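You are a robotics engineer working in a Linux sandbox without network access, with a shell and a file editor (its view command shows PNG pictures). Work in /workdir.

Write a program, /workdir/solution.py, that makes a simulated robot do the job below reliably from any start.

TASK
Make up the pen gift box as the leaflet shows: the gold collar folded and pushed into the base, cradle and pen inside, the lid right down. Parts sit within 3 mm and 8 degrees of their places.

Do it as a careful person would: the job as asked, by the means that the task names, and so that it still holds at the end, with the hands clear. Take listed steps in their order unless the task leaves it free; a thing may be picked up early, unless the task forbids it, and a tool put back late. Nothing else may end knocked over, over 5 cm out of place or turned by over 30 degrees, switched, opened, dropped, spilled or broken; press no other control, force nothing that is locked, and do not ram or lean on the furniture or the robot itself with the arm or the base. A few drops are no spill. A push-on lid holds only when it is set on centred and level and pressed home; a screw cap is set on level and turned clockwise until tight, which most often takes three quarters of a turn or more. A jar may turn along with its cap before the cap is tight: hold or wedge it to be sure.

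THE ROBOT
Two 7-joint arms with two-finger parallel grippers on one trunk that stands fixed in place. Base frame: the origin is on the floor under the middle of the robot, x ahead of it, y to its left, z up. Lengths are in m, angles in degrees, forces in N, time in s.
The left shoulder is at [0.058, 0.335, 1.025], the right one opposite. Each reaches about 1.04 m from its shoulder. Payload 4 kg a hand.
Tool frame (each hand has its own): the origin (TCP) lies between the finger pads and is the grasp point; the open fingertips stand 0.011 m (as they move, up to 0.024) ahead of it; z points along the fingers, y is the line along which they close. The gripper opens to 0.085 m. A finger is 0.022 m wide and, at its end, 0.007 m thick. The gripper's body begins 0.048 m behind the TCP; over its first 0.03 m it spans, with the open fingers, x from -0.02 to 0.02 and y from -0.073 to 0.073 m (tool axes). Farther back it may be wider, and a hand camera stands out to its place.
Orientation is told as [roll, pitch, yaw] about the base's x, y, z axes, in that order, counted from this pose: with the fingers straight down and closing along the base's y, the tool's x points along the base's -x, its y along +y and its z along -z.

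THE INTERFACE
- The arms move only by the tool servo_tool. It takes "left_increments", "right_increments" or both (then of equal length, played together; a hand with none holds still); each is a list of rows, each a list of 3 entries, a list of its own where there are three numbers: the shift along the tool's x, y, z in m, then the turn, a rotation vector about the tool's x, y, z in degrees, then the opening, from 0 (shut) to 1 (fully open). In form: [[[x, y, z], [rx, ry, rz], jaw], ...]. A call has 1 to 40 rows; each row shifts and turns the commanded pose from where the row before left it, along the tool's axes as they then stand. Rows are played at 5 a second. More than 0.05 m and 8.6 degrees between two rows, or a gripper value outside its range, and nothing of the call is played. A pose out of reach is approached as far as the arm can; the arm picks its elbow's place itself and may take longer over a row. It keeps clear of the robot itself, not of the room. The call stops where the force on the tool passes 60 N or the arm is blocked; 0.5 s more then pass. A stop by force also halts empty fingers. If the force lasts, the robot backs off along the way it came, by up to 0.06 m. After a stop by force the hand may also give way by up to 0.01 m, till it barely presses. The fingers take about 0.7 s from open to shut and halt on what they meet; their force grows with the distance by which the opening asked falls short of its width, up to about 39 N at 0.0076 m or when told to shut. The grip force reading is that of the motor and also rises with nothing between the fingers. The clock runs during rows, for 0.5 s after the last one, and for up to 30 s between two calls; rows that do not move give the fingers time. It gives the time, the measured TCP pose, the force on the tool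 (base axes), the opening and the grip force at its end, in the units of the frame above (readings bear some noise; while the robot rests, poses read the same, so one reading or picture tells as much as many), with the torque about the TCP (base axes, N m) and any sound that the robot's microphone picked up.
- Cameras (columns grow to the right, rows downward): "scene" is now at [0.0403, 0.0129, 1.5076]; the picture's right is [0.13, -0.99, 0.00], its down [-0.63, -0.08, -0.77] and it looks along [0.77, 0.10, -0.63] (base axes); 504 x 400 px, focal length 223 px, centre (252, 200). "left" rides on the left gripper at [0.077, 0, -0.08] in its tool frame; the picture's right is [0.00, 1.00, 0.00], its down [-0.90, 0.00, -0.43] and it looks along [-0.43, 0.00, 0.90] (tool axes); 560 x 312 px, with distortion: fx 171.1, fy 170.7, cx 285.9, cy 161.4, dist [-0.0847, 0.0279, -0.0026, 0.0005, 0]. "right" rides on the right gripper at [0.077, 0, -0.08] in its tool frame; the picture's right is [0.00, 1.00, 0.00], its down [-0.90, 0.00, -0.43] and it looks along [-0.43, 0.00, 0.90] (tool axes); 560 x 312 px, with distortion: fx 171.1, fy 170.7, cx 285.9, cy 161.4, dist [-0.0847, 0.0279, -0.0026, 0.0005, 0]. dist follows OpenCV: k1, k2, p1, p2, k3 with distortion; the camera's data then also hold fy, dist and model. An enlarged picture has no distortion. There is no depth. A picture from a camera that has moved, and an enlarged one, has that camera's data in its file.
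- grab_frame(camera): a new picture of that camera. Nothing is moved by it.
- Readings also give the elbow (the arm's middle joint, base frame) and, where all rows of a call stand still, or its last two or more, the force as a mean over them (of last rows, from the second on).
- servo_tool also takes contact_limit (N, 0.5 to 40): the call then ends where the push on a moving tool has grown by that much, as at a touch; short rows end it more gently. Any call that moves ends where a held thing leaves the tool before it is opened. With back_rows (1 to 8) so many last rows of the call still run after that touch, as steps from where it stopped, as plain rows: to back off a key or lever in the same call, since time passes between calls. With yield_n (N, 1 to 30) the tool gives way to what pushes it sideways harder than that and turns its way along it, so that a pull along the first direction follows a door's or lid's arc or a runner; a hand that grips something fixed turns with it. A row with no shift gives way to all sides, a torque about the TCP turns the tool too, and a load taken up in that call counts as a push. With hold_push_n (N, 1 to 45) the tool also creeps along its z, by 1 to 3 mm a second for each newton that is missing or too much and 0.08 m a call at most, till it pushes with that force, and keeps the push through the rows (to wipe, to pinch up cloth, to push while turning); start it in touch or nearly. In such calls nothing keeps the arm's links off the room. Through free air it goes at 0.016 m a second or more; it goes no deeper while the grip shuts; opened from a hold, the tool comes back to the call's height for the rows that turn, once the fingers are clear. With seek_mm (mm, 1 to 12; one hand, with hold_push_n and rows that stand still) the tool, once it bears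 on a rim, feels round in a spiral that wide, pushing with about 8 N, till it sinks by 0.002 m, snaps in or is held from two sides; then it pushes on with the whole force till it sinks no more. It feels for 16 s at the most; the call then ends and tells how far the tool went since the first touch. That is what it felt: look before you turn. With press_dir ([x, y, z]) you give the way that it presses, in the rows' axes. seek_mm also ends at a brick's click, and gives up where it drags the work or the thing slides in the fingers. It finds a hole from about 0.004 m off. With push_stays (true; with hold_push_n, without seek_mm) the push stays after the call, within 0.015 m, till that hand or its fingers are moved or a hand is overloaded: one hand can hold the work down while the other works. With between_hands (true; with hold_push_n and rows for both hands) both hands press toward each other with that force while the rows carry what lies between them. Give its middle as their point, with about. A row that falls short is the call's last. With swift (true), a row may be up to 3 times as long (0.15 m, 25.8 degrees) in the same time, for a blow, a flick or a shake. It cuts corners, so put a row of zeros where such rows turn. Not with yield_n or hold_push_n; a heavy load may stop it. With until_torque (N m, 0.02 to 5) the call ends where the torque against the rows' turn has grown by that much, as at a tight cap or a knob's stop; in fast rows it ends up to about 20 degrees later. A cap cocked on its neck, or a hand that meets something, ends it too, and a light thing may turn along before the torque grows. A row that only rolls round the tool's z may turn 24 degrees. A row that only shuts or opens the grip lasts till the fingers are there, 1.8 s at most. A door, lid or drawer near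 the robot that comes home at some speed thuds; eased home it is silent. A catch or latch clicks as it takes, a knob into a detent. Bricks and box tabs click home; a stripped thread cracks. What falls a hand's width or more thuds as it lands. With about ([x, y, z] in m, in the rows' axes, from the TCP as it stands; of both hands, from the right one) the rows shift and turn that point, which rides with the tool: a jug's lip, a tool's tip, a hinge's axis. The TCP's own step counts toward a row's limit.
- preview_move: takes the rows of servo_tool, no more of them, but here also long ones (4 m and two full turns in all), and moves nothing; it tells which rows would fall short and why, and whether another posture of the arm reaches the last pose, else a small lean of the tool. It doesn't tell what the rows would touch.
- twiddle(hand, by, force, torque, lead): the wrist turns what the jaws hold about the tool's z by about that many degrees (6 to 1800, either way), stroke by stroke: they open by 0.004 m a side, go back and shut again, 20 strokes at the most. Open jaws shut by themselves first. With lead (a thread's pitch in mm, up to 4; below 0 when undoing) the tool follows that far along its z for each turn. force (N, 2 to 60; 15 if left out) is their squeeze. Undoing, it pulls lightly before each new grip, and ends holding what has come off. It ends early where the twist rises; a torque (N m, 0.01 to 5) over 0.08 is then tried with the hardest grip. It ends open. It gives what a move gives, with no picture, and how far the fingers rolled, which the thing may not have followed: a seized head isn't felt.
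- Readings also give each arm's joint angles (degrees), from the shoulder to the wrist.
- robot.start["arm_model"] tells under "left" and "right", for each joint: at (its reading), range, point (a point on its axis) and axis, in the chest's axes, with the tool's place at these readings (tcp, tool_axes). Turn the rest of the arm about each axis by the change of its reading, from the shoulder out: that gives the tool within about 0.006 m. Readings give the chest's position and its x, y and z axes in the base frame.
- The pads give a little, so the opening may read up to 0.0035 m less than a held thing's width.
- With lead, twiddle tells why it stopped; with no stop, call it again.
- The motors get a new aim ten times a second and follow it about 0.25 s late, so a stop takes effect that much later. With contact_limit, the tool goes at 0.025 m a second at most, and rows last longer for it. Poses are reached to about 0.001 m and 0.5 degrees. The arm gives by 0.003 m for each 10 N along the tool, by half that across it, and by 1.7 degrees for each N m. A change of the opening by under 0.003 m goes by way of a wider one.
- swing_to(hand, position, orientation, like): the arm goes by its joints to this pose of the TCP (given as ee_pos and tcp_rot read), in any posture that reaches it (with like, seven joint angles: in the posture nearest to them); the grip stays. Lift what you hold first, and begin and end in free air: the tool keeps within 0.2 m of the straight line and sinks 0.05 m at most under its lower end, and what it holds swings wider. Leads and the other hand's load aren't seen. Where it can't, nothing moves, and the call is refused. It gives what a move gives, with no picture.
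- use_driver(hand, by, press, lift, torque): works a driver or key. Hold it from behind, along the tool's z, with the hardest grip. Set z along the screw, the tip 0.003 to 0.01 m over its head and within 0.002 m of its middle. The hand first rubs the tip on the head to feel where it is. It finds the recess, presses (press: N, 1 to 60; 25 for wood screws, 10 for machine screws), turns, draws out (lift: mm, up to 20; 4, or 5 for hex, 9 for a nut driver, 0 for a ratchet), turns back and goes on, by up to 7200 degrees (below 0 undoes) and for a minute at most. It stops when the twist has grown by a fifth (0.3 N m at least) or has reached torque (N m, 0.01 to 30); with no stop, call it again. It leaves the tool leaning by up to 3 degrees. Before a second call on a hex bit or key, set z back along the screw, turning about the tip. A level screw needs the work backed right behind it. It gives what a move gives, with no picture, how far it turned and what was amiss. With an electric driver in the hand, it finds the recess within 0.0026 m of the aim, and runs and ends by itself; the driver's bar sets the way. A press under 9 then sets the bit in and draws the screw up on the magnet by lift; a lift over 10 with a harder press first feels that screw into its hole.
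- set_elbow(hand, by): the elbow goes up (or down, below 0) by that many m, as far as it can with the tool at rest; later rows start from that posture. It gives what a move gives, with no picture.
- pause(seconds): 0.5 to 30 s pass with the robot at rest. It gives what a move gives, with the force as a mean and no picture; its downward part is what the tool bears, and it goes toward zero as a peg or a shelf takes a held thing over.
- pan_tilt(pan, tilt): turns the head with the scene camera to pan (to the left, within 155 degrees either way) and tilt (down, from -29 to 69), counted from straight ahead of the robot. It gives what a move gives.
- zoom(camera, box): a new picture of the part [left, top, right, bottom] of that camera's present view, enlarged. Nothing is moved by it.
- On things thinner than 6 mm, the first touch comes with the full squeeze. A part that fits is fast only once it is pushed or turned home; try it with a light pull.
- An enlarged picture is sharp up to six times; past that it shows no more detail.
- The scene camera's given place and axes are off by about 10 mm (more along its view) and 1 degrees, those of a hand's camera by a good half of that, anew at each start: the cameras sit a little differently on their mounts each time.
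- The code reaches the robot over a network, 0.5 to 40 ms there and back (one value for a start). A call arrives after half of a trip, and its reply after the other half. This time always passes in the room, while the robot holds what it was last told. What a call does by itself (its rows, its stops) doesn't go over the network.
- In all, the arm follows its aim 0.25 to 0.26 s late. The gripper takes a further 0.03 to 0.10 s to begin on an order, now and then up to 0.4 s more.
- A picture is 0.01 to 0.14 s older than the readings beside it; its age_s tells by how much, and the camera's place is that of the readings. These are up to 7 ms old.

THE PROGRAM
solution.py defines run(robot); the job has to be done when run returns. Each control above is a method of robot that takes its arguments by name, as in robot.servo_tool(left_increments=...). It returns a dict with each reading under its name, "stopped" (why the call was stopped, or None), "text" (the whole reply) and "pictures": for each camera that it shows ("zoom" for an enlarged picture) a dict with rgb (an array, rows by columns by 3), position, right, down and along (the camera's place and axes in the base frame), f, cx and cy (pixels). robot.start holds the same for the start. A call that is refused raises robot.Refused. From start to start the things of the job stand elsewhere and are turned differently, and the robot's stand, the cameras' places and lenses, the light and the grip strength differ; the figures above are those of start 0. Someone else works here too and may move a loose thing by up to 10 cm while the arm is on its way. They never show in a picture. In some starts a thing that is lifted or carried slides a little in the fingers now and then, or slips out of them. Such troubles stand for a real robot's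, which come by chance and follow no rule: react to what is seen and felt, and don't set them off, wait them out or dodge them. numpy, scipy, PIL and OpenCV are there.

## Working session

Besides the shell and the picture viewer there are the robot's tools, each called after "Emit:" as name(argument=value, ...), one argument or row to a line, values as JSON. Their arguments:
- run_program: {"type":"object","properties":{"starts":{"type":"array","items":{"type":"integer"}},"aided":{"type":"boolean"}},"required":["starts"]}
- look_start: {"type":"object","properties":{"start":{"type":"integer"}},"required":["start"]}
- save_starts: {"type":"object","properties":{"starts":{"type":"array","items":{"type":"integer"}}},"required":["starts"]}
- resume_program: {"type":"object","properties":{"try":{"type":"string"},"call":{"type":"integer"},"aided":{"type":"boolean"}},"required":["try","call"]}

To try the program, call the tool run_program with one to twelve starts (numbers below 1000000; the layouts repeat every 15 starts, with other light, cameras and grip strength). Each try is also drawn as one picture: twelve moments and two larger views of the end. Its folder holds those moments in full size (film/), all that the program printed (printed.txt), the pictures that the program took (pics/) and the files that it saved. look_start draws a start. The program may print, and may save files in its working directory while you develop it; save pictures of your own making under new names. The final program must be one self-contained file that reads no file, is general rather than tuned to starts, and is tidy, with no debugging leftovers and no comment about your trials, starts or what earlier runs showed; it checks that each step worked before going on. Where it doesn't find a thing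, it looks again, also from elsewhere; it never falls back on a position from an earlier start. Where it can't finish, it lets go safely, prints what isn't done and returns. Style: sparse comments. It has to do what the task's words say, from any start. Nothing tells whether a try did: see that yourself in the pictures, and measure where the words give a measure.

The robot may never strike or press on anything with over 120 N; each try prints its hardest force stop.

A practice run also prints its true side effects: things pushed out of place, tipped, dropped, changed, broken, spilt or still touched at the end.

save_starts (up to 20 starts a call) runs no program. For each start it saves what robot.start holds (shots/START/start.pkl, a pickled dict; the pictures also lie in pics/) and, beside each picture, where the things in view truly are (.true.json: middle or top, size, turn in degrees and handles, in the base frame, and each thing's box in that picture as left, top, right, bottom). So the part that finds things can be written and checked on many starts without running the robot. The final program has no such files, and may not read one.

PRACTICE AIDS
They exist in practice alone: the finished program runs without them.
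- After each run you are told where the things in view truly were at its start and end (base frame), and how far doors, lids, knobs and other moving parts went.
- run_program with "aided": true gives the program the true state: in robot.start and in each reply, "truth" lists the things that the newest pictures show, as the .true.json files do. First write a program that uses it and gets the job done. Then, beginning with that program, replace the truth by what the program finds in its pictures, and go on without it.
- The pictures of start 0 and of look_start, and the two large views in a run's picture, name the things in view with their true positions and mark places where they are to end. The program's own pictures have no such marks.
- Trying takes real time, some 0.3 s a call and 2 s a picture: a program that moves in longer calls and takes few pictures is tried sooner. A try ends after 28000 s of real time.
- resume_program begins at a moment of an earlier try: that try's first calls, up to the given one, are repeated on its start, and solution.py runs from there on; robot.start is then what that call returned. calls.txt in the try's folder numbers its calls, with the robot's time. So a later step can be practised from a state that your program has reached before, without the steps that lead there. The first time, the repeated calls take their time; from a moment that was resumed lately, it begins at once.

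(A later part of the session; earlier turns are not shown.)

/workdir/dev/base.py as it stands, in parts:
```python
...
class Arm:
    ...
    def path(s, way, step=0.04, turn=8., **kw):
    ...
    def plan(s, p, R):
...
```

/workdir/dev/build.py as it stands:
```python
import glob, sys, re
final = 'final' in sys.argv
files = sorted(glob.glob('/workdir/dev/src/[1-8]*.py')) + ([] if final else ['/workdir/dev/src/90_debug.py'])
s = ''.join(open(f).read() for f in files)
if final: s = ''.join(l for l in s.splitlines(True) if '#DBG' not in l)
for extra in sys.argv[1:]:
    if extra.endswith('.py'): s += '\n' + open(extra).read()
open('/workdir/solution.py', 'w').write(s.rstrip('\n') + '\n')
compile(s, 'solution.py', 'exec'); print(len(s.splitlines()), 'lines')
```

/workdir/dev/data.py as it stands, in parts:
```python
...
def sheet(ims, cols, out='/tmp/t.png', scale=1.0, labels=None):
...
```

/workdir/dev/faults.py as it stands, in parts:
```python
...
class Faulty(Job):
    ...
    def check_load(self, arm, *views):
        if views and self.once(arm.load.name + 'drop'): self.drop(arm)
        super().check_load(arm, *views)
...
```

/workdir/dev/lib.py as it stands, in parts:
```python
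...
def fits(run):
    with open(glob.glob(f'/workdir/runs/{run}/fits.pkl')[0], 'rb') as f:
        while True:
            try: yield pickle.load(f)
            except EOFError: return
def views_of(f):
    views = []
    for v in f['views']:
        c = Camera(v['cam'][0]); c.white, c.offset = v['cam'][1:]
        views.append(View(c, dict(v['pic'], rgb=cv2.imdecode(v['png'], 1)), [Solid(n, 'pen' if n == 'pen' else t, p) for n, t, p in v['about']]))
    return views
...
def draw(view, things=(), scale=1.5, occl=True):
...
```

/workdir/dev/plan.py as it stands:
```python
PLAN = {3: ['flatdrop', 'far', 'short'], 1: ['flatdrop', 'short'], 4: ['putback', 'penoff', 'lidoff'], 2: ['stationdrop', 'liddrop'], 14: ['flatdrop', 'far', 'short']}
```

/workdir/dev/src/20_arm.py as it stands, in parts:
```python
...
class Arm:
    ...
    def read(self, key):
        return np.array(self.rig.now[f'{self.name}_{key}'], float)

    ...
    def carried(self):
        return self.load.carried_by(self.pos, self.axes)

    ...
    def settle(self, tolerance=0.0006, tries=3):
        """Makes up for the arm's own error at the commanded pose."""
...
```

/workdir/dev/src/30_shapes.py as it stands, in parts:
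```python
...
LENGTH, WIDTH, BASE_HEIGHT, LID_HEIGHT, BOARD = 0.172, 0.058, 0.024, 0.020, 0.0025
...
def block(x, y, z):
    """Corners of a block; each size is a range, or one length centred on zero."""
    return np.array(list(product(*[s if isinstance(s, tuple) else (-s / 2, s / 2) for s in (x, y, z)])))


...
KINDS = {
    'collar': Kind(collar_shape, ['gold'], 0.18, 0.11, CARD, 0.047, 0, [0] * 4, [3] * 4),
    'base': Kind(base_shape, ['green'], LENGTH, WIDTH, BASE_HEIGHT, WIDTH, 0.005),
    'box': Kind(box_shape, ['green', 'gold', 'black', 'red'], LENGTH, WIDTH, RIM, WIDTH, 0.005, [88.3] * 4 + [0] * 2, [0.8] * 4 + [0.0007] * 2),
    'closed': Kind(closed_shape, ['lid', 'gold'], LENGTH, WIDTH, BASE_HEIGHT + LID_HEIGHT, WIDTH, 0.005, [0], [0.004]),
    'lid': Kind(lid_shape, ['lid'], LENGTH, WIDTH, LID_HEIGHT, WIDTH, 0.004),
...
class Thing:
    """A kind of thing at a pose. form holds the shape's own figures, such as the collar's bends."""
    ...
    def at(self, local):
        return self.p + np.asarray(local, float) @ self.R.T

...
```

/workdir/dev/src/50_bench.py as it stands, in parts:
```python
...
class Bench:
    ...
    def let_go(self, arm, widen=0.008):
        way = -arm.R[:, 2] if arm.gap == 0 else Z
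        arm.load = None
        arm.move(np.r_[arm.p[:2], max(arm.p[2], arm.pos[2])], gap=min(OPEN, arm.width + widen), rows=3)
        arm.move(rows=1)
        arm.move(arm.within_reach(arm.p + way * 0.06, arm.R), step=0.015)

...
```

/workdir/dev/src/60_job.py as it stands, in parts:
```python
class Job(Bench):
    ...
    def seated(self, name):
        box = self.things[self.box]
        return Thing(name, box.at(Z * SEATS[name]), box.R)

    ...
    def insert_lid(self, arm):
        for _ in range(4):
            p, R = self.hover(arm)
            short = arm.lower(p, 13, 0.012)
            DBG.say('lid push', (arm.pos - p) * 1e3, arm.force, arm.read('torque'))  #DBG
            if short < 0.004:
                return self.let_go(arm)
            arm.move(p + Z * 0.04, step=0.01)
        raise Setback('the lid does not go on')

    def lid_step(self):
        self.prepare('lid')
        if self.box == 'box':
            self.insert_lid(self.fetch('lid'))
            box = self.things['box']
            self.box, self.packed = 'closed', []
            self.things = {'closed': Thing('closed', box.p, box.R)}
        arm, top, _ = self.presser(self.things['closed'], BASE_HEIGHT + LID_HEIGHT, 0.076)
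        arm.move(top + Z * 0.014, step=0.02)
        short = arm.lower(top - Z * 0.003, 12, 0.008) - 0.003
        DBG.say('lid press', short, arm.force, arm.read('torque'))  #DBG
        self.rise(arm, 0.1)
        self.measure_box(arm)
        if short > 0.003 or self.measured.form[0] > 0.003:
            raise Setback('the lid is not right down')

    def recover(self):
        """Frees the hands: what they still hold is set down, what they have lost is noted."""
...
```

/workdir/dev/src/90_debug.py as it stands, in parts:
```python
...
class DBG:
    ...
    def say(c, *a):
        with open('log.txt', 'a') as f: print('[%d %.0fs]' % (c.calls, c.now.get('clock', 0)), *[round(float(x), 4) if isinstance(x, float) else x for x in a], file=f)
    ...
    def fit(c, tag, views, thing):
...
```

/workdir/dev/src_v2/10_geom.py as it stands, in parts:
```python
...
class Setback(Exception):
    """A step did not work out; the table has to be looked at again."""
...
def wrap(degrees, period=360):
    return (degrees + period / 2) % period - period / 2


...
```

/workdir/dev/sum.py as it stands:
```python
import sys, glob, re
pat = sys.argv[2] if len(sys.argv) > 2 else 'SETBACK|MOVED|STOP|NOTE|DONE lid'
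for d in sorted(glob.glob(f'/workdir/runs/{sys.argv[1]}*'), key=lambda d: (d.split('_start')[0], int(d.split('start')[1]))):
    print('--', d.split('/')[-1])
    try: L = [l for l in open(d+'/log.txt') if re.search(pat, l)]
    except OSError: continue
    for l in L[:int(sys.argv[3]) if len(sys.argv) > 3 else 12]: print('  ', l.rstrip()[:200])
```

View /tmp/t.png

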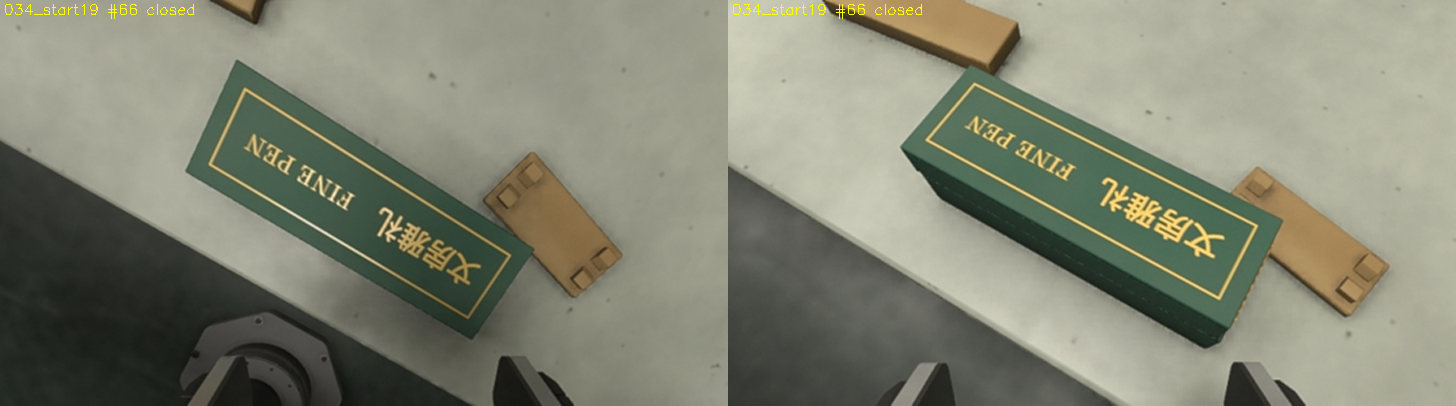

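```bash
cd /workdir; python3 - <<'E'
import sys; sys.path.insert(0,'/workdir')
from dev.ed import F
with F('30') as f:
    f.rep('''    """The box with its lid on; the form holds how far the lid stands proud."""
    return [('lid', block(LENGTH, WIDTH, (0, BASE_HEIGHT + LID_HEIGHT + form[0])))]''','''    """The box with its lid on; the form holds how far the lid is off its place."""
    return [('lid', block(LENGTH, WIDTH, (0, BASE_HEIGHT))), ('lid', block(LENGTH, WIDTH, (0, LID_HEIGHT)) + Z * BASE_HEIGHT + form)]''')
    f.rep("WIDTH, 0.005, [0], [0.004]),","WIDTH, 0.005, [0] * 3, [0.003, 0.002, 0.003]),")
    f.rep("if len(self.form) > 1 else self.form","if self.name in ('collar', 'box') else self.form")
E
cat > /tmp/t.py <<'E'
from dev.lib import *
import os
for d in sorted(glob.glob('/workdir/runs/0[23][0-9]*')):
    if not os.path.exists(d+'/fits.pkl') or d.split('/')[-1] < '026': continue
    for f in fits(d.split('/')[-1]):
        if f['guess'][0]=='closed' and len(f['views'])==2 and 'pen box lid' in f['truth']:
            g=Thing('closed', f['guess'][1], f['guess'][2]); views=views_of(f)
            t=fit(views,g,[0.01,0.01,0.0004,0,0,8,*KINDS['closed'].play])
            T=f['truth']; true=(np.array(T['pen box lid']['centre'])-T['pen box base']['centre']-Z*0.022)@t.R
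            print(d[-11:], t.form*1e3, true*1e3, np.array(t.matches))
E
python3 /tmp/t.py 2>&1 | tail -40 || true; cd /workdir && python3 -c "exec(open('/tmp/t.py').read())" | tail -40
```

```text
/026_start1 [-0.47  0.68 -0.28] [-1.    0.04  0.  ] [0.99 0.98]
/026_start3 [-0.8  -0.75 -0.61] [-0.96 -0.29  0.  ] [0.99 0.99]
/026_start5 [-0.   -0.   -0.64] [ 0. -0.  0.] [1. 1.]
/026_start6 [-0.   -0.   -0.48] [1.   0.02 0.  ] [0.99 0.99]
/027_start0 [-0.01 -0.   -0.07] [ 0. -0.  0.] [0.99 0.99]
027_start10 [-0.63  0.76 -0.37] [0.02 1.   0.  ] [0.99 0.93]
027_start11 [-0.    0.   -0.21] [-1.   -0.01  0.  ] [0.99 0.99]
027_start13 [ 0.01  0.   -0.48] [ 0. -0.  0.] [1.   0.68]
027_start14 [ 0.   0.  -0.8] [-0.  0.  0.] [1.   0.98]
/027_start8 [ 0.12 -0.44 -0.85] [1.   0.03 0.  ] [1. 1.]
/027_start9 [ 0.53 -0.71 -0.54] [ 1.22 -0.71  0.  ] [0.99 0.96]
029_start12 [-0.04  0.54 -0.24] [-0. -0.  0.] [0.98 0.99]
029_start16 [ -1.61  -2.27 -10.93] [1.   0.01 0.  ] [0.51 0.81]
029_start17 [-0.36 -0.7  -0.77] [-0.  0.  0.] [0.99 1.  ]
029_start18 [-0.41  0.31 -0.71] [0. 0. 0.] [1.   0.99]
029_start19 [ 0.04  0.28 -0.33] [-0. -0.  0.] [0.98 0.99]
029_start26 [-0.02  0.   -0.26] [0. 0. 0.] [0.98 0.99]
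030_start16 [-0.57  0.7  -0.17] [-1.  0.  0.] [1.   0.97]
030_start22 [ 0.25 -0.64 -0.72] [-0.02 -1.    0.  ] [0.99 1.  ]
030_start26 [ 0.    0.   -0.59] [-1.  0.  0.] [0.99 0.99]
030_start29 [-0.34  0.15 -0.61] [0. 0. 0.] [0.99 0.99]
031_start16 [-0.34  0.72 -0.16] [-0. -0.  0.] [1.   0.99]
031_start22 [-0.    0.   -0.99] [1.   0.01 0.  ] [0.99 0.99]
034_start17 [-0.18  0.32 -0.29] [ 0.25 -0.97  0.  ] [0.98 0.99]
034_start19 [ 2.95  0.21 -0.4 ] [ 4.   -0.99  0.  ] [0.98 0.99]
/026_start1 [-0.47  0.68 -0.28] [-1.    0.04  0.  ] [0.99 0.98]
/026_start3 [-0.8  -0.75 -0.61] [-0.96 -0.29  0.  ] [0.99 0.99]
/026_start5 [-0.   -0.   -0.64] [ 0. -0.  0.] [1. 1.]
/026_start6 [-0.   -0.   -0.48] [1.   0.02 0.  ] [0.99 0.99]
/027_start0 [-0.01 -0.   -0.07] [ 0. -0.  0.] [0.99 0.99]
027_start10 [-0.63  0.76 -0.37] [0.02 1.   0.  ] [0.99 0.93]
027_start11 [-0.    0.   -0.21] [-1.   -0.01  0.  ] [0.99 0.99]
027_start13 [ 0.01  0.   -0.48] [ 0. -0.  0.] [1.   0.68]
027_start14 [ 0.   0.  -0.8] [-0.  0.  0.] [1.   0.98]
/027_start8 [ 0.12 -0.44 -0.85] [1.   0.03 0.  ] [1. 1.]
/027_start9 [ 0.53 -0.71 -0.54] [ 1.22 -0.71  0.  ] [0.99 0.96]
029_start12 [-0.04  0.54 -0.24] [-0. -0.  0.] [0.98 0.99]
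029_start16 [ -1.61  -2.27 -10.93] [1.   0.01 0.  ] [0.51 0.81]
029_start17 [-0.36 -0.7  -0.77] [-0.  0.  0.] [0.99 1.  ]
029_start18 [-0.41  0.31 -0.71] [0. 0. 0.] [1.   0.99]
029_start19 [ 0.04  0.28 -0.33] [-0. -0.  0.] [0.98 0.99]
029_start26 [-0.02  0.   -0.26] [0. 0. 0.] [0.98 0.99]
030_start16 [-0.57  0.7  -0.17] [-1.  0.  0.] [1.   0.97]
030_start22 [ 0.25 -0.64 -0.72] [-0.02 -1.    0.  ] [0.99 1.  ]
030_start26 [ 0.    0.   -0.59] [-1.  0.  0.] [0.99 0.99]
030_start29 [-0.34  0.15 -0.61] [0. 0. 0.] [0.99 0.99]
031_start16 [-0.34  0.72 -0.16] [-0. -0.  0.] [1.   0.99]
031_start22 [-0.    0.   -0.99] [1.   0.01 0.  ] [0.99 0.99]
034_start17 [-0.18  0.32 -0.29] [ 0.25 -0.97  0.  ] [0.98 0.99]
034_start19 [ 2.95  0.21 -0.4 ] [ 4.   -0.99  0.  ] [0.98 0.99]
```

```bash
cd /workdir; grep -E "closed|lid p|SETBACK|DONE lid" runs/029_start16/log.txt | cut -c1-220; N=$(grep -E "#[0-9]+ closed" runs/029_start16/log.txt | tail -1 | sed -E 's/.*#([0-9]+).*/\1/'); python3 - <<E
from dev.lib import *
f=next(x for x in fits('029_start16') if x['n']==$N); views=views_of(f); print(f['guess'], f['thing'])
g=Thing('closed', f['guess'][1], f['guess'][2])
sheet([draw(v,[g],1.3) for v in views],2)
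E
```

```text
[317 420s] lid push [ 0.15 -0.19 -0.6 ] [-0.2  1.6 13.9] [ 0.14  0.41 -0.05]
[329 440s] lid press -0.0011 [-2.2 -1.1 11.5] [-0.03  0.09 -0.02]
[334 445s] #51 closed  right [583.3 -89.3 740.1] tilt [ 0. -0.] [-0.2] m [0.99] err [-0.7  0.7  0.1] yaw 0.5
[337 448s] #52 closed  right [584.6 -89.3 741.2] tilt [-0.2 -1.9] [-1.2] m [0.99 0.94] err [0.2 0.7 1.2] yaw 0.5
[338 448s] DONE lid base[0.584, -0.09, 0.752] y89.0 t0 collar[0.584, -0.09, 0.744] y-91.0 t0 cradle[0.583, -0.091, 0.755] y89.0 t0 pen[0.583, -0.09, 0.767] y89.0 t2 lid[0.584, -0.089, 0.774] y89.0 t0
('closed', array([ 0.58, -0.09,  0.75]), array([[ 0.01, -1.  ,  0.  ],
       [ 1.  ,  0.01,  0.  ],
       [ 0.  ,  0.  ,  1.  ]]), array([-0.])) ('closed', array([ 0.58, -0.09,  0.74]), array([[ 0.01, -1.  , -0.03],
       [ 1.  ,  0.01,  0.  ],
       [-0.  , -0.03,  1.  ]]), array([-0.]))
```

View /tmp/t.png

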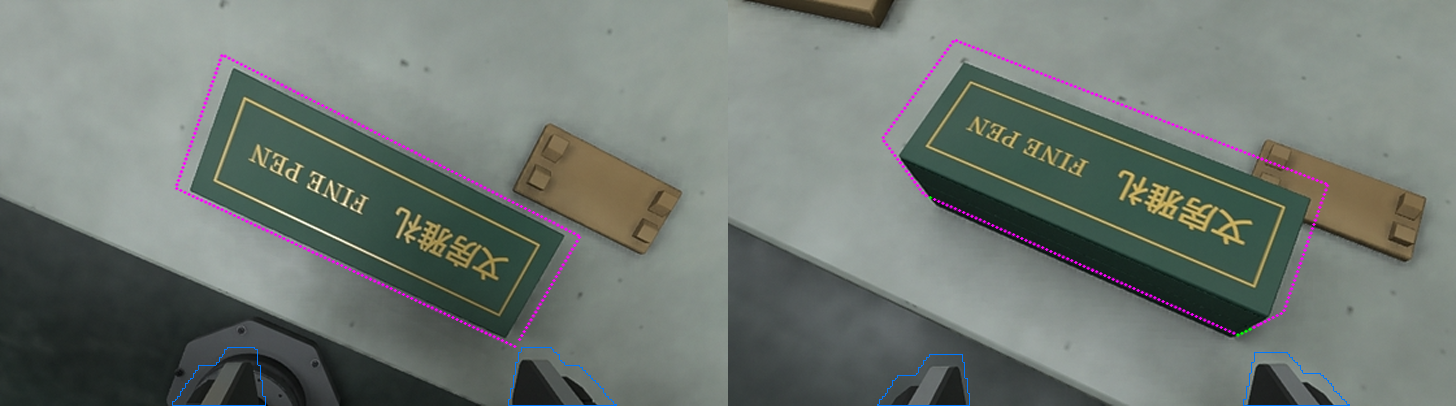

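```bash
cd /workdir; python3 - <<'E'
import sys; sys.path.insert(0,'/workdir')
from dev.ed import F
with F('60') as f:
    f.rep('''            if short < 0.004:
                return self.let_go(arm)
''','''            if short > 0.004:
                self.check_load(arm)
                short = arm.carried.p[2] - self.seated('lid').p[2]
            if short < 0.004:
                return self.let_go(arm)
''')
    f.rep('''        if short > 0.003 or self.measured.form[0] > 0.003:
''','''        closed = self.measured
        if closed.match > 0.9 and np.abs(closed.form[:2]).max() > 0.0022:
            self.box, self.packed, self.measured = 'box', ['cradle', 'pen'], Thing('box', closed.p, closed.R)
            self.things = {'lid': Thing('lid', closed.at(Z * BASE_HEIGHT + closed.form), closed.R)}
            raise Setback('the lid is not centred')
        if short > 0.003 or closed.form[2] > 0.003:
''')
open('dev/plan.py','w').write("PLAN = {4: ['lidoff'], 2: ['lidoff']}\n")
E
python3 dev/build.py dev/faults.py dev/plan.py
```

```text
1869 lines
```

Emit:
run_program(
  starts=[19,17],
  aided=true,
)

```text
start 19: the program ran to its end; ended at 852 s after 583 calls; force stops 0; side effects: none; picture: runs/035_start19/film.png
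truly, at the start (base frame, m): pen box base middle [0.816, 0.15, 0.752], turned -13.0 degrees; gold card collar middle [0.649, 0.148, 0.753], turned -86.0 degrees; velvet pen cradle middle [0.737, 0.351, 0.751], turned -135.0 degrees; lacquer pen middle [0.628, -0.245, 0.746], turned -38.0 degrees; pen box lid middle [0.781, -0.043, 0.75], turned 50.0 degrees; gold card collar left wall middle [0.642, 0.246, 0.753], turned to -0.0 degrees (shut 90.0, open 0.0); gold card collar front wall middle [0.608, 0.145, 0.753], turned to -0.0 degrees (shut 90.0, open 0.0); gold card collar back wall middle [0.691, 0.151, 0.753], turned to -0.0 degrees (shut 90.0, open 0.0); pen rest middle [0.63, -0.131, 0.745], turned -104.0 degrees; gold card collar right wall middle [0.657, 0.049, 0.753], turned to -0.0 degrees (shut 90.0, open 0.0)
truly, at the end (base frame, m): pen box base middle [0.718, -0.033, 0.752], turned -90.0 degrees; gold card collar middle [0.718, -0.033, 0.744], turned -90.0 degrees; velvet pen cradle middle [0.718, -0.033, 0.755], turned 91.0 degrees; lacquer pen middle [0.718, -0.033, 0.767], turned 91.0 degrees; pen box lid middle [0.718, -0.03, 0.774], turned 90.0 degrees
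truly, parts that move: gold card collar left wall turns from 90 (shut) to 0 (open) degrees: -0 at the start, -3.6 to 100.1 on the way, 90.6 at the end; gold card collar front wall turns from 90 (shut) to 0 (open) degrees: -0 at the start, -0 to 89.9 on the way, 89.3 at the end; gold card collar back wall turns from 90 (shut) to 0 (open) degrees: -0 at the start, -0 to 89.1 on the way, 88.7 at the end; gold card collar right wall turns from 90 (shut) to 0 (open) degrees: -0 at the start, -4.7 to 89.3 on the way, 85.6 at the end
lid: the lid is not centred
lid: something lies where the lid was to go
lid: the box is nowhere to be seen
lid: the box is nowhere to be seen
lid: the box is nowhere to be seen
lid: the box is nowhere to be seen
lid: the box is nowhere to be seen
lid: the box is nowhere to be seen
Not done: lid

start 17: the program ran to its end; ended at 719 s after 502 calls; force stops 0; side effects: none; picture: runs/035_start17/film.png
truly, at the start (base frame, m): pen box base middle [0.856, 0.149, 0.752], turned 171.0 degrees; gold card collar middle [0.664, 0.11, 0.753], turned -88.0 degrees; velvet pen cradle middle [0.762, 0.315, 0.751], turned -126.0 degrees; lacquer pen middle [0.657, -0.12, 0.746], turned -118.0 degrees; pen box lid middle [0.848, -0.008, 0.75], turned 45.0 degrees; pen rest middle [0.7, -0.15, 0.745], turned -90.0 degrees; gold card collar right wall middle [0.668, 0.012, 0.753], turned to -0.0 degrees (shut 90.0, open 0.0); gold card collar front wall middle [0.623, 0.109, 0.753], turned to -0.0 degrees (shut 90.0, open 0.0); gold card collar left wall middle [0.661, 0.209, 0.753], turned to -0.0 degrees (shut 90.0, open 0.0); gold card collar back wall middle [0.706, 0.112, 0.753], turned to -0.0 degrees (shut 90.0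, open 0.0)
truly, at the end (base frame, m): pen box base middle [0.754, 0.015, 0.752], turned 90.0 degrees; gold card collar middle [0.754, 0.009, 0.754], turned -90.0 degrees; velvet pen cradle middle [0.753, 0.011, 0.766], turned 90.0 degrees; lacquer pen middle [0.753, 0.013, 0.777], turned -90.0 degrees; pen box lid middle [0.754, 0.015, 0.782], turned 90.0 degrees
truly, parts that move: gold card collar right wall turns from 90 (shut) to 0 (open) degrees: -0 at the start, -5.1 to 90 on the way, 55.9 at the end; gold card collar front wall turns from 90 (shut) to 0 (open) degrees: -0 at the start, -0 to 89.7 on the way, 89.6 at the end; gold card collar left wall turns from 90 (shut) to 0 (open) degrees: -0 at the start, -3.7 to 95.7 on the way, 84.9 at the end; gold card collar back wall turns from 90 (shut) to 0 (open) degrees: -0 at the start, -0.2 to 90.1 on the way, 88.3 at the end
lid: the lid is not centred
lid: something lies where the lid was to go
lid: the box is not where it was
lid: the box is out of reach
lid: the box is not where it was
lid: the box is out of reach
lid: the box is out of reach
lid: the box is out of reach
Not done: lid
```

```bash
cd /workdir; python3 dev/sum.py 035 "FAULT|SETBACK|dropped|MOVED|STOP|NOTE|pen down|lid p|closed|DONE lid|SLIDE" 22; python3 dev/build.py
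```

```text
-- 035_start17
   [188 270s] STOP stopped in row 5 (right hand): the held thing left the tool; the commanded pose is now the measured one _run_code>collar_step>press_collar>move
   [316 426s] pen down [-0.42  0.33  0.03] [ 0.2  0.  -0.2] pen[0.609, 0.031, 0.773] y-90.0 t11 cradle[0.61, 0.03, 0.755] y90.0 t0
   [317 429s] MOVED lacquer pen [0.609, 0.031, 0.773] -90.0 -> [0.609, 0.03, 0.767] -90.0 tilt 11 hand 0.02 pack>pack>insert_pen>move
   [359 478s] FAULT lidoff
   [372 489s] lid push [ 0.03 -0.3  -1.15] [-1.9 -1.9 15.3] [0.46 0.14 0.08]
   [385 510s] lid press -0.001 [-3.6  2.6 14.6] [0.3  0.12 0.  ]
   [386 510s] STOP stopped in row 3 (left hand): the held thing left the tool; the commanded pose is now the measured one lid_step>lid_step>rise>move
   [390 514s] #60 closed  left [609.9  32.1 740.2] tilt [ 0. -0.] [ 0.2 -0.  -0.3] m [0.97] err [-0.1  3.1  0.2] yaw 0.5
   [393 518s] #61 closed  left [609.8  29.5 740.2] tilt [-0.  0.] [ 3.1 -0.  -0.9] m [0.97 1.  ] err [-0.2  0.5  0.2] yaw 0.6
   [394 518s] SETBACK the lid is not centred at work:1721 > lid_step:1859 > lid_step:1674
   [417 551s] MOVED pen box base [0.614, 0.03, 0.752] 89.0 -> [0.614, 0.029, 0.81] 89.0 tilt 0 hand 0.10 prepare>shift>take>move
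   [417 551s] MOVED gold card collar [0.614, 0.03, 0.744] -91.0 -> [0.615, 0.029, 0.802] -91.0 tilt 0 hand 0.10 prepare>shift>take>move
   [417 551s] MOVED velvet pen cradle [0.613, 0.031, 0.755] 89.0 -> [0.614, 0.03, 0.814] 89.0 tilt 0 hand 0.09 prepare>shift>take>move
   [417 551s] MOVED lacquer pen [0.613, 0.031, 0.767] -91.0 -> [0.614, 0.03, 0.825] -91.0 tilt 11 hand 0.08 prepare>shift>take>move
   [420 554s] MOVED pen box base [0.614, 0.029, 0.81] 89.0 -> [0.759, 0.012, 0.786] 90.0 tilt 0 hand 0.15 prepare>shift>put_down>travel
   [420 554s] MOVED gold card collar [0.614, 0.03, 0.802] -91.0 -> [0.759, 0.012, 0.779] -90.0 tilt 1 hand 0.15 prepare>shift>put_down>travel
   [420 554s] MOVED velvet pen cradle [0.614, 0.03, 0.814] 89.0 -> [0.759, 0.013, 0.79] 90.0 tilt 1 hand 0.15 prepare>shift>put_down>travel
   [420 554s] MOVED lacquer pen [0.614, 0.031, 0.825] -91.0 -> [0.759, 0.013, 0.802] -90.0 tilt 11 hand 0.15 prepare>shift>put_down>travel
   [423 556s] MOVED pen box base [0.759, 0.012, 0.785] 90.0 -> [0.758, 0.021, 0.752] 91.0 tilt 0 hand 0.02 prepare>shift>put_down>move
   [423 556s] MOVED gold card collar [0.759, 0.013, 0.778] -90.0 -> [0.757, 0.013, 0.759] -90.0 tilt 4 hand 0.02 prepare>shift>put_down>move
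   [423 556s] MOVED velvet pen cradle [0.758, 0.013, 0.79] 90.0 -> [0.756, 0.015, 0.771] 90.0 tilt 4 hand 0.01 prepare>shift>put_down>move
   [423 556s] MOVED lacquer pen [0.758, 0.014, 0.801] -90.0 -> [0.756, 0.016, 0.782] -90.0 tilt 12 hand 0.00 prepare>shift>put_down>move
-- 035_start19
   [177 249s] STOP stopped in row 4 (right hand): the held thing left the tool; the commanded pose is now the measured one _run_code>collar_step>press_collar>move
   [204 284s] SLIDE velvet pen cradle [-0.6  0.  22.7] -> [-2.1  0.4 27.6] tilt 2 z 0.807 w 0.0177 insert_cradle>hover>hover>travel
   [267 353s] pen down [-0.06 -0.62  0.51] [-0.5  0.9 -0.3] pen[0.576, -0.023, 0.773] y90.0 t82 cradle[0.575, -0.023, 0.755] y90.0 t0
   [268 355s] MOVED lacquer pen [0.576, -0.023, 0.773] 90.0 -> [0.575, -0.024, 0.767] 90.0 tilt 79 hand 0.02 pack>pack>insert_pen>move
   [313 407s] FAULT lidoff
   [321 415s] lid push [ 0.61  0.71 -1.07] [-2.4 -1.2 13.4] [0.41 0.21 0.02]
   [332 430s] lid press -0.0008 [-3.6 -1.9 15.9] [-0.15  0.03 -0.05]
   [333 431s] STOP stopped in row 3 (right hand): the held thing left the tool; the commanded pose is now the measured one lid_step>lid_step>rise>move
   [337 435s] #51 closed  right [577.1 -18.3 739.9] tilt [-0. -0.] [ 0.4 -0.  -0.2] m [0.98] err [ 0.1  2.7 -0.1] yaw 0.0
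   [340 438s] #52 closed  right [577.9 -21.1 739.9] tilt [-0. -0.] [ 3.1  0.7 -0.1] m [0.97 0.99] err [ 0.9 -0.1 -0.1] yaw -0.0
   [341 438s] SETBACK the lid is not centred at work:1721 > lid_step:1859 > lid_step:1674
   [357 461s] MOVED pen box base [0.577, -0.021, 0.752] -91.0 -> [0.576, -0.022, 0.811] -91.0 tilt 0 hand 0.10 prepare>shift>take>move
   [357 461s] MOVED gold card collar [0.577, -0.021, 0.744] -91.0 -> [0.576, -0.021, 0.803] -91.0 tilt 0 hand 0.10 prepare>shift>take>move
   [357 461s] MOVED velvet pen cradle [0.577, -0.021, 0.755] 90.0 -> [0.576, -0.022, 0.815] 90.0 tilt 0 hand 0.09 prepare>shift>take>move
   [357 461s] MOVED lacquer pen [0.577, -0.021, 0.767] 90.0 -> [0.576, -0.022, 0.826] 90.0 tilt 79 hand 0.08 prepare>shift>take>move
   [360 464s] MOVED pen box base [0.576, -0.022, 0.811] -91.0 -> [0.718, -0.034, 0.787] -90.0 tilt 1 hand 0.14 prepare>shift>put_down>travel
   [360 464s] MOVED gold card collar [0.576, -0.021, 0.803] -91.0 -> [0.717, -0.033, 0.78] -90.0 tilt 0 hand 0.14 prepare>shift>put_down>travel
   [360 464s] MOVED velvet pen cradle [0.576, -0.021, 0.815] 90.0 -> [0.718, -0.033, 0.791] 91.0 tilt 0 hand 0.14 prepare>shift>put_down>travel
   [360 464s] MOVED lacquer pen [0.576, -0.021, 0.826] 90.0 -> [0.718, -0.033, 0.803] 91.0 tilt 79 hand 0.14 prepare>shift>put_down>travel
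   [363 466s] MOVED pen box base [0.717, -0.034, 0.786] -90.0 -> [0.717, -0.033, 0.752] -90.0 tilt 0 hand 0.01 prepare>shift>put_down>move
   [363 466s] MOVED gold card collar [0.717, -0.033, 0.78] -90.0 -> [0.717, -0.032, 0.75] -90.0 tilt 0 hand 0.02 prepare>shift>put_down>move
   [363 466s] MOVED velvet pen cradle [0.718, -0.033, 0.791] 91.0 -> [0.717, -0.033, 0.762] 91.0 tilt 0 hand 0.00 prepare>shift>put_down>move
1814 lines
```

```bash
cd /workdir; python3 - <<'E'
import sys; sys.path.insert(0,'/workdir')
from dev.ed import F
with F('60') as f:
    f.sub("        closed = self.measured\n","    def recover(self):",'''        if short > 0.003 or self.measured.form[2] > 0.003:
            raise Setback('the lid is not right down')
        if np.abs(self.measured.form[:2]).max() > 0.0025:
            raise Setback('the lid is not centred')

''')
    f.rep('''        arm.settle(0.0005, 4)
        return p, R
''','''        arm.settle(0.0005, 4)
        DBG.say('poised', name, DBG.off(name, goal))  #DBG
        return p, R
''')
with F('90') as f:
    f.rep("    @classmethod\n    def step(","""    @classmethod
    def off(c, name, goal):
        o, b = c.T.get(c.NAMES[name]), c.T.get(c.NAMES['cradle' if name == 'pen' else 'collar'])
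        return o and b and '%s yaw %.0f tilt %s' % (((np.array(o['centre']) - b['centre']) @ goal.R * 1e3).round(1), wrap(o['yaw'] - b['yaw'], 180), o['tilt'])
    @classmethod
    def step(""")
    f.rep("if d > 0.006 and","if d > 0.007 and")
E
python3 dev/build.py
```

```text
1816 lines
```

Emit:
run_program(
  starts=[30,31,32,33,34,35,36,37],
  aided=true,
)

```text
start 30: the program ran to its end; ended at 529 s after 405 calls; force stops 0; side effects: none; picture: runs/036_start30/film.png
truly, at the start (base frame, m): pen box base middle [0.802, 0.118, 0.752], turned 177.0 degrees; gold card collar middle [0.627, 0.102, 0.753], turned -102.0 degrees; velvet pen cradle middle [0.744, 0.383, 0.751], turned 143.0 degrees; lacquer pen middle [0.565, -0.086, 0.746], turned 129.0 degrees; pen box lid middle [0.849, -0.25, 0.75], turned 36.0 degrees; pen rest middle [0.65, -0.2, 0.745], turned -90.0 degrees; gold card collar front wall middle [0.586, 0.111, 0.753], turned to -0.0 degrees (shut 90.0, open 0.0); gold card collar left wall middle [0.648, 0.198, 0.753], turned to -0.0 degrees (shut 90.0, open 0.0); gold card collar right wall middle [0.605, 0.006, 0.753], turned to -0.0 degrees (shut 90.0, open 0.0); gold card collar back wall middle [0.668, 0.093, 0.753], turned to -0.0 degrees (shut 90.0, open 0.0)
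truly, at the end (base frame, m): pen box base middle [0.71, 0.001, 0.752], turned 89.0 degrees; gold card collar middle [0.71, 0.001, 0.744], turned -90.0 degrees; velvet pen cradle middle [0.711, 0.001, 0.755], turned 89.0 degrees; lacquer pen middle [0.711, 0.002, 0.767], turned 89.0 degrees; pen box lid middle [0.71, 0.0, 0.774], turned 90.0 degrees; pen rest middle [0.65, -0.2, 0.745], turned -90.0 degrees
truly, parts that move: gold card collar front wall turns from 90 (shut) to 0 (open) degrees: -0 at the start, -0 to 90 on the way, 88.2 at the end; gold card collar left wall turns from 90 (shut) to 0 (open) degrees: -0 at the start, -4.2 to 90.2 on the way, 90.1 at the end; gold card collar right wall turns from 90 (shut) to 0 (open) degrees: -0 at the start, -3.9 to 101.3 on the way, 88.1 at the end; gold card collar back wall turns from 90 (shut) to 0 (open) degrees: -0 at the start, -0.6 to 90.4 on the way, 89.8 at the end
The gift box is made up.

start 31: the program ran to its end; ended at 467 s after 347 calls; force stops 0; side effects: none; picture: runs/036_start31/film.png
truly, at the start (base frame, m): pen box base middle [0.817, 0.106, 0.752], turned 122.0 degrees; gold card collar middle [0.658, 0.16, 0.753], turned -80.0 degrees; velvet pen cradle middle [0.771, 0.315, 0.751], turned -175.0 degrees; lacquer pen middle [0.764, -0.237, 0.746], turned -12.0 degrees; pen box lid middle [0.715, -0.032, 0.75], turned 177.0 degrees; gold card collar left wall middle [0.641, 0.258, 0.753], turned to -0.0 degrees (shut 90.0, open 0.0); gold card collar front wall middle [0.617, 0.153, 0.753], turned to -0.0 degrees (shut 90.0, open 0.0); pen rest middle [0.65, -0.2, 0.745], turned -90.0 degrees; gold card collar back wall middle [0.699, 0.168,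 0.753], turned to -0.0 degrees (shut 90.0, open 0.0); gold card collar right wall middle [0.675, 0.063, 0.753], turned to -0.0 degrees (shut 90.0, open 0.0)
truly, at the end (base frame, m): pen box base middle [0.573, -0.075, 0.752], turned 90.0 degrees; gold card collar middle [0.573, -0.075, 0.744], turned -90.0 degrees; velvet pen cradle middle [0.573, -0.076, 0.755], turned 91.0 degrees; lacquer pen middle [0.573, -0.076, 0.767], turned 91.0 degrees; pen box lid middle [0.573, -0.075, 0.774], turned 90.0 degrees; gold card collar right wall middle [0.573, -0.157, 0.76], turned to 89.2 degrees (shut 90.0, open 0.0); pen rest middle [0.65, -0.2, 0.745], turned -90.0 degrees
truly, parts that move: gold card collar left wall turns from 90 (shut) to 0 (open) degrees: -0 at the start, -3.7 to 96.7 on the way, 89 at the end; gold card collar front wall turns from 90 (shut) to 0 (open) degrees: -0 at the start, -0 to 90 on the way, 89.3 at the end; gold card collar back wall turns from 90 (shut) to 0 (open) degrees: -0 at the start, -0.6 to 88.8 on the way, 88.6 at the end; gold card collar right wall turns from 90 (shut) to 0 (open) degrees: -0 at the start, -4.6 to 89.4 on the way, 89.2 at the end
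The gift box is made up.

start 32: the program ran to its end; ended at 570 s after 435 calls; force stops 0; side effects: none; picture: runs/036_start32/film.png
truly, at the start (base frame, m): pen box base middle [0.856, 0.149, 0.752], turned 171.0 degrees; gold card collar middle [0.664, 0.11, 0.753], turned -88.0 degrees; velvet pen cradle middle [0.762, 0.315, 0.751], turned -126.0 degrees; lacquer pen middle [0.657, -0.12, 0.746], turned -118.0 degrees; pen box lid middle [0.848, -0.008, 0.75], turned 45.0 degrees; gold card collar left wall middle [0.661, 0.209, 0.753], turned to -0.0 degrees (shut 90.0, open 0.0); gold card collar front wall middle [0.623, 0.109, 0.753], turned to -0.0 degrees (shut 90.0, open 0.0); gold card collar back wall middle [0.706, 0.112, 0.753], turned to -0.0 degrees (shut 90.0, open 0.0); gold card collar right wall middle [0.668, 0.012, 0.753], turned to -0.0 degrees (shut 90.0, open 0.0); pen rest middle [0.7, -0.15, 0.745], turned -90.0 degrees
truly, at the end (base frame, m): pen box base middle [0.608, 0.016, 0.752], turned 90.0 degrees; gold card collar middle [0.608, 0.015, 0.744], turned -90.0 degrees; velvet pen cradle middle [0.608, 0.016, 0.755], turned 89.0 degrees; lacquer pen middle [0.608, 0.017, 0.767], turned -91.0 degrees; pen box lid middle [0.608, 0.016, 0.774], turned 90.0 degrees
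truly, parts that move: gold card collar left wall turns from 90 (shut) to 0 (open) degrees: -0 at the start, -3.6 to 96.1 on the way, 88.9 at the end; gold card collar front wall turns from 90 (shut) to 0 (open) degrees: -0 at the start, -0 to 89.9 on the way, 89.7 at the end; gold card collar back wall turns from 90 (shut) to 0 (open) degrees: -0 at the start, -0.6 to 88.4 on the way, 88.2 at the end; gold card collar right wall turns from 90 (shut) to 0 (open) degrees: -0 at the start, -4.7 to 89.4 on the way, 89.3 at the end
collar: the collar does not sit squarely on the base
The gift box is made up.

start 33: the program ran to its end; ended at 559 s after 390 calls; force stops 0; side effects: none; picture: runs/036_start33/film.png
truly, at the start (base frame, m): pen box base middle [0.832, 0.013, 0.752], turned 120.0 degrees; gold card collar middle [0.684, -0.04, 0.753], turned -106.0 degrees; velvet pen cradle middle [0.768, 0.297, 0.751], turned 122.0 degrees; lacquer pen middle [0.568, -0.2, 0.751], turned -85.0 degrees; pen box lid middle [0.787, -0.297, 0.75], turned 130.0 degrees; pen rest middle [0.568, -0.2, 0.745], turned -85.0 degrees; gold card collar right wall middle [0.656, -0.135, 0.753], turned to -0.0 degrees (shut 90.0, open 0.0); gold card collar front wall middle [0.644, -0.028, 0.753], turned to -0.0 degrees (shut 90.0, open 0.0); gold card collar left wall middle [0.711, 0.055, 0.753], turned to -0.0 degrees (shut 90.0, open 0.0)
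truly, at the end (base frame, m): pen box base middle [0.591, 0.056, 0.752], turned 75.0 degrees; gold card collar middle [0.787, -0.298, 0.741], turned 130.0 degrees; velvet pen cradle middle [0.786, -0.298, 0.752], turned -50.0 degrees; lacquer pen middle [0.786, -0.298, 0.764], turned 130.0 degrees; pen box lid middle [0.787, -0.298, 0.767], turned 130.0 degrees; pen rest middle [0.569, -0.2, 0.745], turned -82.0 degrees; gold card collar back wall middle [0.767, -0.314, 0.757], turned to 89.8 degrees (shut 90.0, open 0.0)
truly, parts that move: gold card collar right wall turns from 90 (shut) to 0 (open) degrees: -0 at the start, -3.8 to 96.2 on the way, 88.6 at the end; gold card collar front wall turns from 90 (shut) to 0 (open) degrees: -0 at the start, -0 to 89.5 on the way, 88.1 at the end; gold card collar left wall turns from 90 (shut) to 0 (open) degrees: -0 at the start, -4.9 to 90 on the way, 89.5 at the end; gold card collar back wall turns from 90 (shut) to 0 (open) degrees: -0 at the start, -0.8 to 90.1 on the way, 89.8 at the end
lid: the box is not where it was
lid: the lid is not where it was
lid: the lid is not where it was
lid: the lid is not where it was
lid: the lid is not where it was
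lid: the lid is not where it was
lid: the lid is not where it was
lid: the lid is not where it was
Not done: lid

start 34: the program ran to its end; ended at 436 s after 335 calls; force stops 0; side effects: none; picture: runs/036_start34/film.png
truly, at the start (base frame, m): pen box base middle [0.816, 0.15, 0.752], turned -13.0 degrees; gold card collar middle [0.65, 0.148, 0.753], turned -86.0 degrees; velvet pen cradle middle [0.737, 0.35, 0.751], turned -135.0 degrees; lacquer pen middle [0.628, -0.245, 0.746], turned -38.0 degrees; pen box lid middle [0.781, -0.044, 0.75], turned 50.0 degrees; gold card collar left wall middle [0.642, 0.246, 0.753], turned to -0.0 degrees (shut 90.0, open 0.0); gold card collar front wall middle [0.608, 0.144, 0.753], turned to -0.0 degrees (shut 90.0, open 0.0); gold card collar back wall middle [0.691, 0.151, 0.753], turned to -0.0 degrees (shut 90.0, open 0.0); pen rest middle [0.63, -0.132, 0.745], turned -104.0 degrees; gold card collar right wall middle [0.657, 0.049, 0.753], turned to -0.0 degrees (shut 90.0, open 0.0)
truly, at the end (base frame, m): pen box base middle [0.567, -0.03, 0.752], turned -90.0 degrees; gold card collar middle [0.567, -0.03, 0.744], turned -90.0 degrees; velvet pen cradle middle [0.567, -0.029, 0.755], turned 90.0 degrees; lacquer pen middle [0.567, -0.03, 0.767], turned 90.0 degrees; pen box lid middle [0.567, -0.029, 0.774], turned 90.0 degrees
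truly, parts that move: gold card collar left wall turns from 90 (shut) to 0 (open) degrees: -0 at the start, -3.6 to 95.9 on the way, 87.4 at the end; gold card collar front wall turns from 90 (shut) to 0 (open) degrees: -0 at the start, -0 to 89 on the way, 88.9 at the end; gold card collar back wall turns from 90 (shut) to 0 (open) degrees: -0 at the start, -0.2 to 89.3 on the way, 89.1 at the end; gold card collar right wall turns from 90 (shut) to 0 (open) degrees: -0 at the start, -4.8 to 91.2 on the way, 91 at the end
The gift box is made up.

start 35: the program ran to its end; ended at 526 s after 402 calls; force stops 0; side effects: none; picture: runs/036_start35/film.png
truly, at the start (base frame, m): pen box base middle [0.812, 0.073, 0.752], turned -173.0 degrees; gold card collar middle [0.641, 0.072, 0.753], turned -89.0 degrees; velvet pen cradle middle [0.723, 0.323, 0.751], turned -127.0 degrees; lacquer pen middle [0.542, -0.189, 0.746], turned 88.0 degrees; pen box lid middle [0.835, -0.244, 0.75], turned 94.0 degrees; gold card collar left wall middle [0.64, 0.171, 0.753], turned to -0.0 degrees (shut 90.0, open 0.0); pen rest middle [0.618, -0.127, 0.745], turned -78.0 degrees; gold card collar right wall middle [0.642, -0.026, 0.753], turned to -0.0 degrees (shut 90.0, open 0.0); gold card collar front wall middle [0.599, 0.072, 0.753], turned to -0.0 degrees (shut 90.0, open 0.0); gold card collar back wall middle [0.683, 0.073, 0.753], turned to -0.0 degrees (shut 90.0, open 0.0)
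truly, at the end (base frame, m): pen box base middle [0.708, -0.105, 0.752], turned -75.0 degrees; gold card collar middle [0.708, -0.105, 0.744], turned -75.0 degrees; velvet pen cradle middle [0.708, -0.106, 0.755], turned 105.0 degrees; lacquer pen middle [0.708, -0.106, 0.767], turned 105.0 degrees; pen box lid middle [0.708, -0.104, 0.774], turned 105.0 degrees
truly, parts that move: gold card collar left wall turns from 90 (shut) to 0 (open) degrees: -0 at the start, -4.4 to 87.2 on the way, 87.2 at the end; gold card collar right wall turns from 90 (shut) to 0 (open) degrees: -0 at the start, -3.9 to 100.7 on the way, 91.4 at the end; gold card collar front wall turns from 90 (shut) to 0 (open) degrees: -0 at the start, -0 to 89.8 on the way, 89.4 at the end; gold card collar back wall turns from 90 (shut) to 0 (open) degrees: -0 at the start, -0 to 88.8 on the way, 88.6 at the end
lid: the fingers missed the lid
The gift box is made up.

start 36: the program ran to its end; ended at 474 s after 359 calls; force stops 0; side effects: none; picture: runs/036_start36/film.png
truly, at the start (base frame, m): pen box base middle [0.826, 0.268, 0.752], turned -91.0 degrees; gold card collar middle [0.607, 0.186, 0.753], turned -80.0 degrees; velvet pen cradle middle [0.702, 0.377, 0.751], turned -85.0 degrees; lacquer pen middle [0.584, -0.06, 0.746], turned -105.0 degrees; pen box lid middle [0.726, 0.076, 0.75], turned -84.0 degrees; gold card collar left wall middle [0.59, 0.284, 0.753], turned to -0.0 degrees (shut 90.0, open 0.0); gold card collar front wall middle [0.565, 0.179, 0.753], turned to -0.0 degrees (shut 90.0, open 0.0); gold card collar back wall middle [0.648, 0.194, 0.753], turned to -0.0 degrees (shut 90.0, open 0.0); gold card collar right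 wall middle [0.623, 0.089, 0.753], turned to -0.0 degrees (shut 90.0, open 0.0); pen rest middle [0.65, -0.1, 0.745], turned -90.0 degrees
truly, at the end (base frame, m): pen box base middle [0.582, -0.241, 0.752], turned -90.0 degrees; gold card collar middle [0.582, -0.242, 0.744], turned -90.0 degrees; velvet pen cradle middle [0.583, -0.243, 0.755], turned -90.0 degrees; lacquer pen middle [0.583, -0.241, 0.767], turned -90.0 degrees; pen box lid middle [0.582, -0.241, 0.774], turned -90.0 degrees; gold card collar right wall middle [0.582, -0.324, 0.76], turned to 90.9 degrees (shut 90.0, open 0.0); gold card collar front wall middle [0.556, -0.242, 0.76], turned to 89.7 degrees (shut 90.0, open 0.0); gold card collar back wall middle [0.607, -0.242, 0.76], turned to 88.3 degrees (shut 90.0, open 0.0); wooden block middle [0.607, 0.186, 0.746], turned -80.0 degrees; gold card collar left wall middle [0.581, -0.159, 0.76], turned to 87.5 degrees (shut 90.0, open 0.0)
truly, parts that move: gold card collar left wall turns from 90 (shut) to 0 (open) degrees: -0 at the start, -4.1 to 96.8 on the way, 87.5 at the end; gold card collar front wall turns from 90 (shut) to 0 (open) degrees: -0 at the start, -0 to 89.8 on the way, 89.7 at the end; gold card collar back wall turns from 90 (shut) to 0 (open) degrees: -0 at the start, -0 to 88.5 on the way, 88.3 at the end; gold card collar right wall turns from 90 (shut) to 0 (open) degrees: -0 at the start, -4.1 to 91.2 on the way, 90.9 at the end
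The gift box is made up.

start 37: the program ran to its end; ended at 482 s after 369 calls; force stops 0; side effects: none; picture: runs/036_start37/film.png
truly, at the start (base frame, m): pen box base middle [0.783, 0.039, 0.752], turned -86.0 degrees; gold card collar middle [0.637, -0.064, 0.753], turned -80.0 degrees; velvet pen cradle middle [0.756, 0.229, 0.751], turned -119.0 degrees; lacquer pen middle [0.594, -0.321, 0.749], turned -17.0 degrees; pen box lid middle [0.843, -0.19, 0.75], turned -99.0 degrees; gold card collar left wall middle [0.62, 0.033, 0.753], turned to -0.0 degrees (shut 90.0, open 0.0); gold card collar front wall middle [0.596, -0.071, 0.753], turned to -0.0 degrees (shut 90.0, open 0.0); gold card collar back wall middle [0.679, -0.056, 0.753], turned to -0.0 degrees (shut 90.0, open 0.0); gold card collar right wall middle [0.655, -0.161, 0.753], turned to -0.0 degrees (shut 90.0, open 0.0); pen rest middle [0.634, -0.32, 0.745], turned -82.0 degrees
truly, at the end (base frame, m): pen box base middle [0.582, 0.163, 0.752], turned -91.0 degrees; gold card collar middle [0.582, 0.163, 0.744], turned -91.0 degrees; velvet pen cradle middle [0.582, 0.164, 0.755], turned 89.0 degrees; lacquer pen middle [0.582, 0.164, 0.767], turned 89.0 degrees; pen box lid middle [0.582, 0.163, 0.774], turned -91.0 degrees; pen rest middle [0.634, -0.32, 0.745], turned -82.0 degrees; gold card collar left wall middle [0.583, 0.246, 0.76], turned to 89.2 degrees (shut 90.0, open 0.0); gold card collar front wall middle [0.556, 0.164, 0.76], turned to 88.9 degrees (shut 90.0, open 0.0); gold card collar back wall middle [0.607, 0.163, 0.76], turned to 89.1 degrees (shut 90.0, open 0.0)
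truly, parts that move: gold card collar left wall turns from 90 (shut) to 0 (open) degrees: -0 at the start, -3.8 to 95.6 on the way, 89.2 at the end; gold card collar front wall turns from 90 (shut) to 0 (open) degrees: -0 at the start, -0 to 89.4 on the way, 88.9 at the end; gold card collar back wall turns from 90 (shut) to 0 (open) degrees: -0 at the start, -0 to 89.2 on the way, 89.1 at the end; gold card collar right wall turns from 90 (shut) to 0 (open) degrees: -0 at the start, -4.6 to 90.7 on the way, 88.9 at the end
lid: the fingers missed the lid
The gift box is made up.
```

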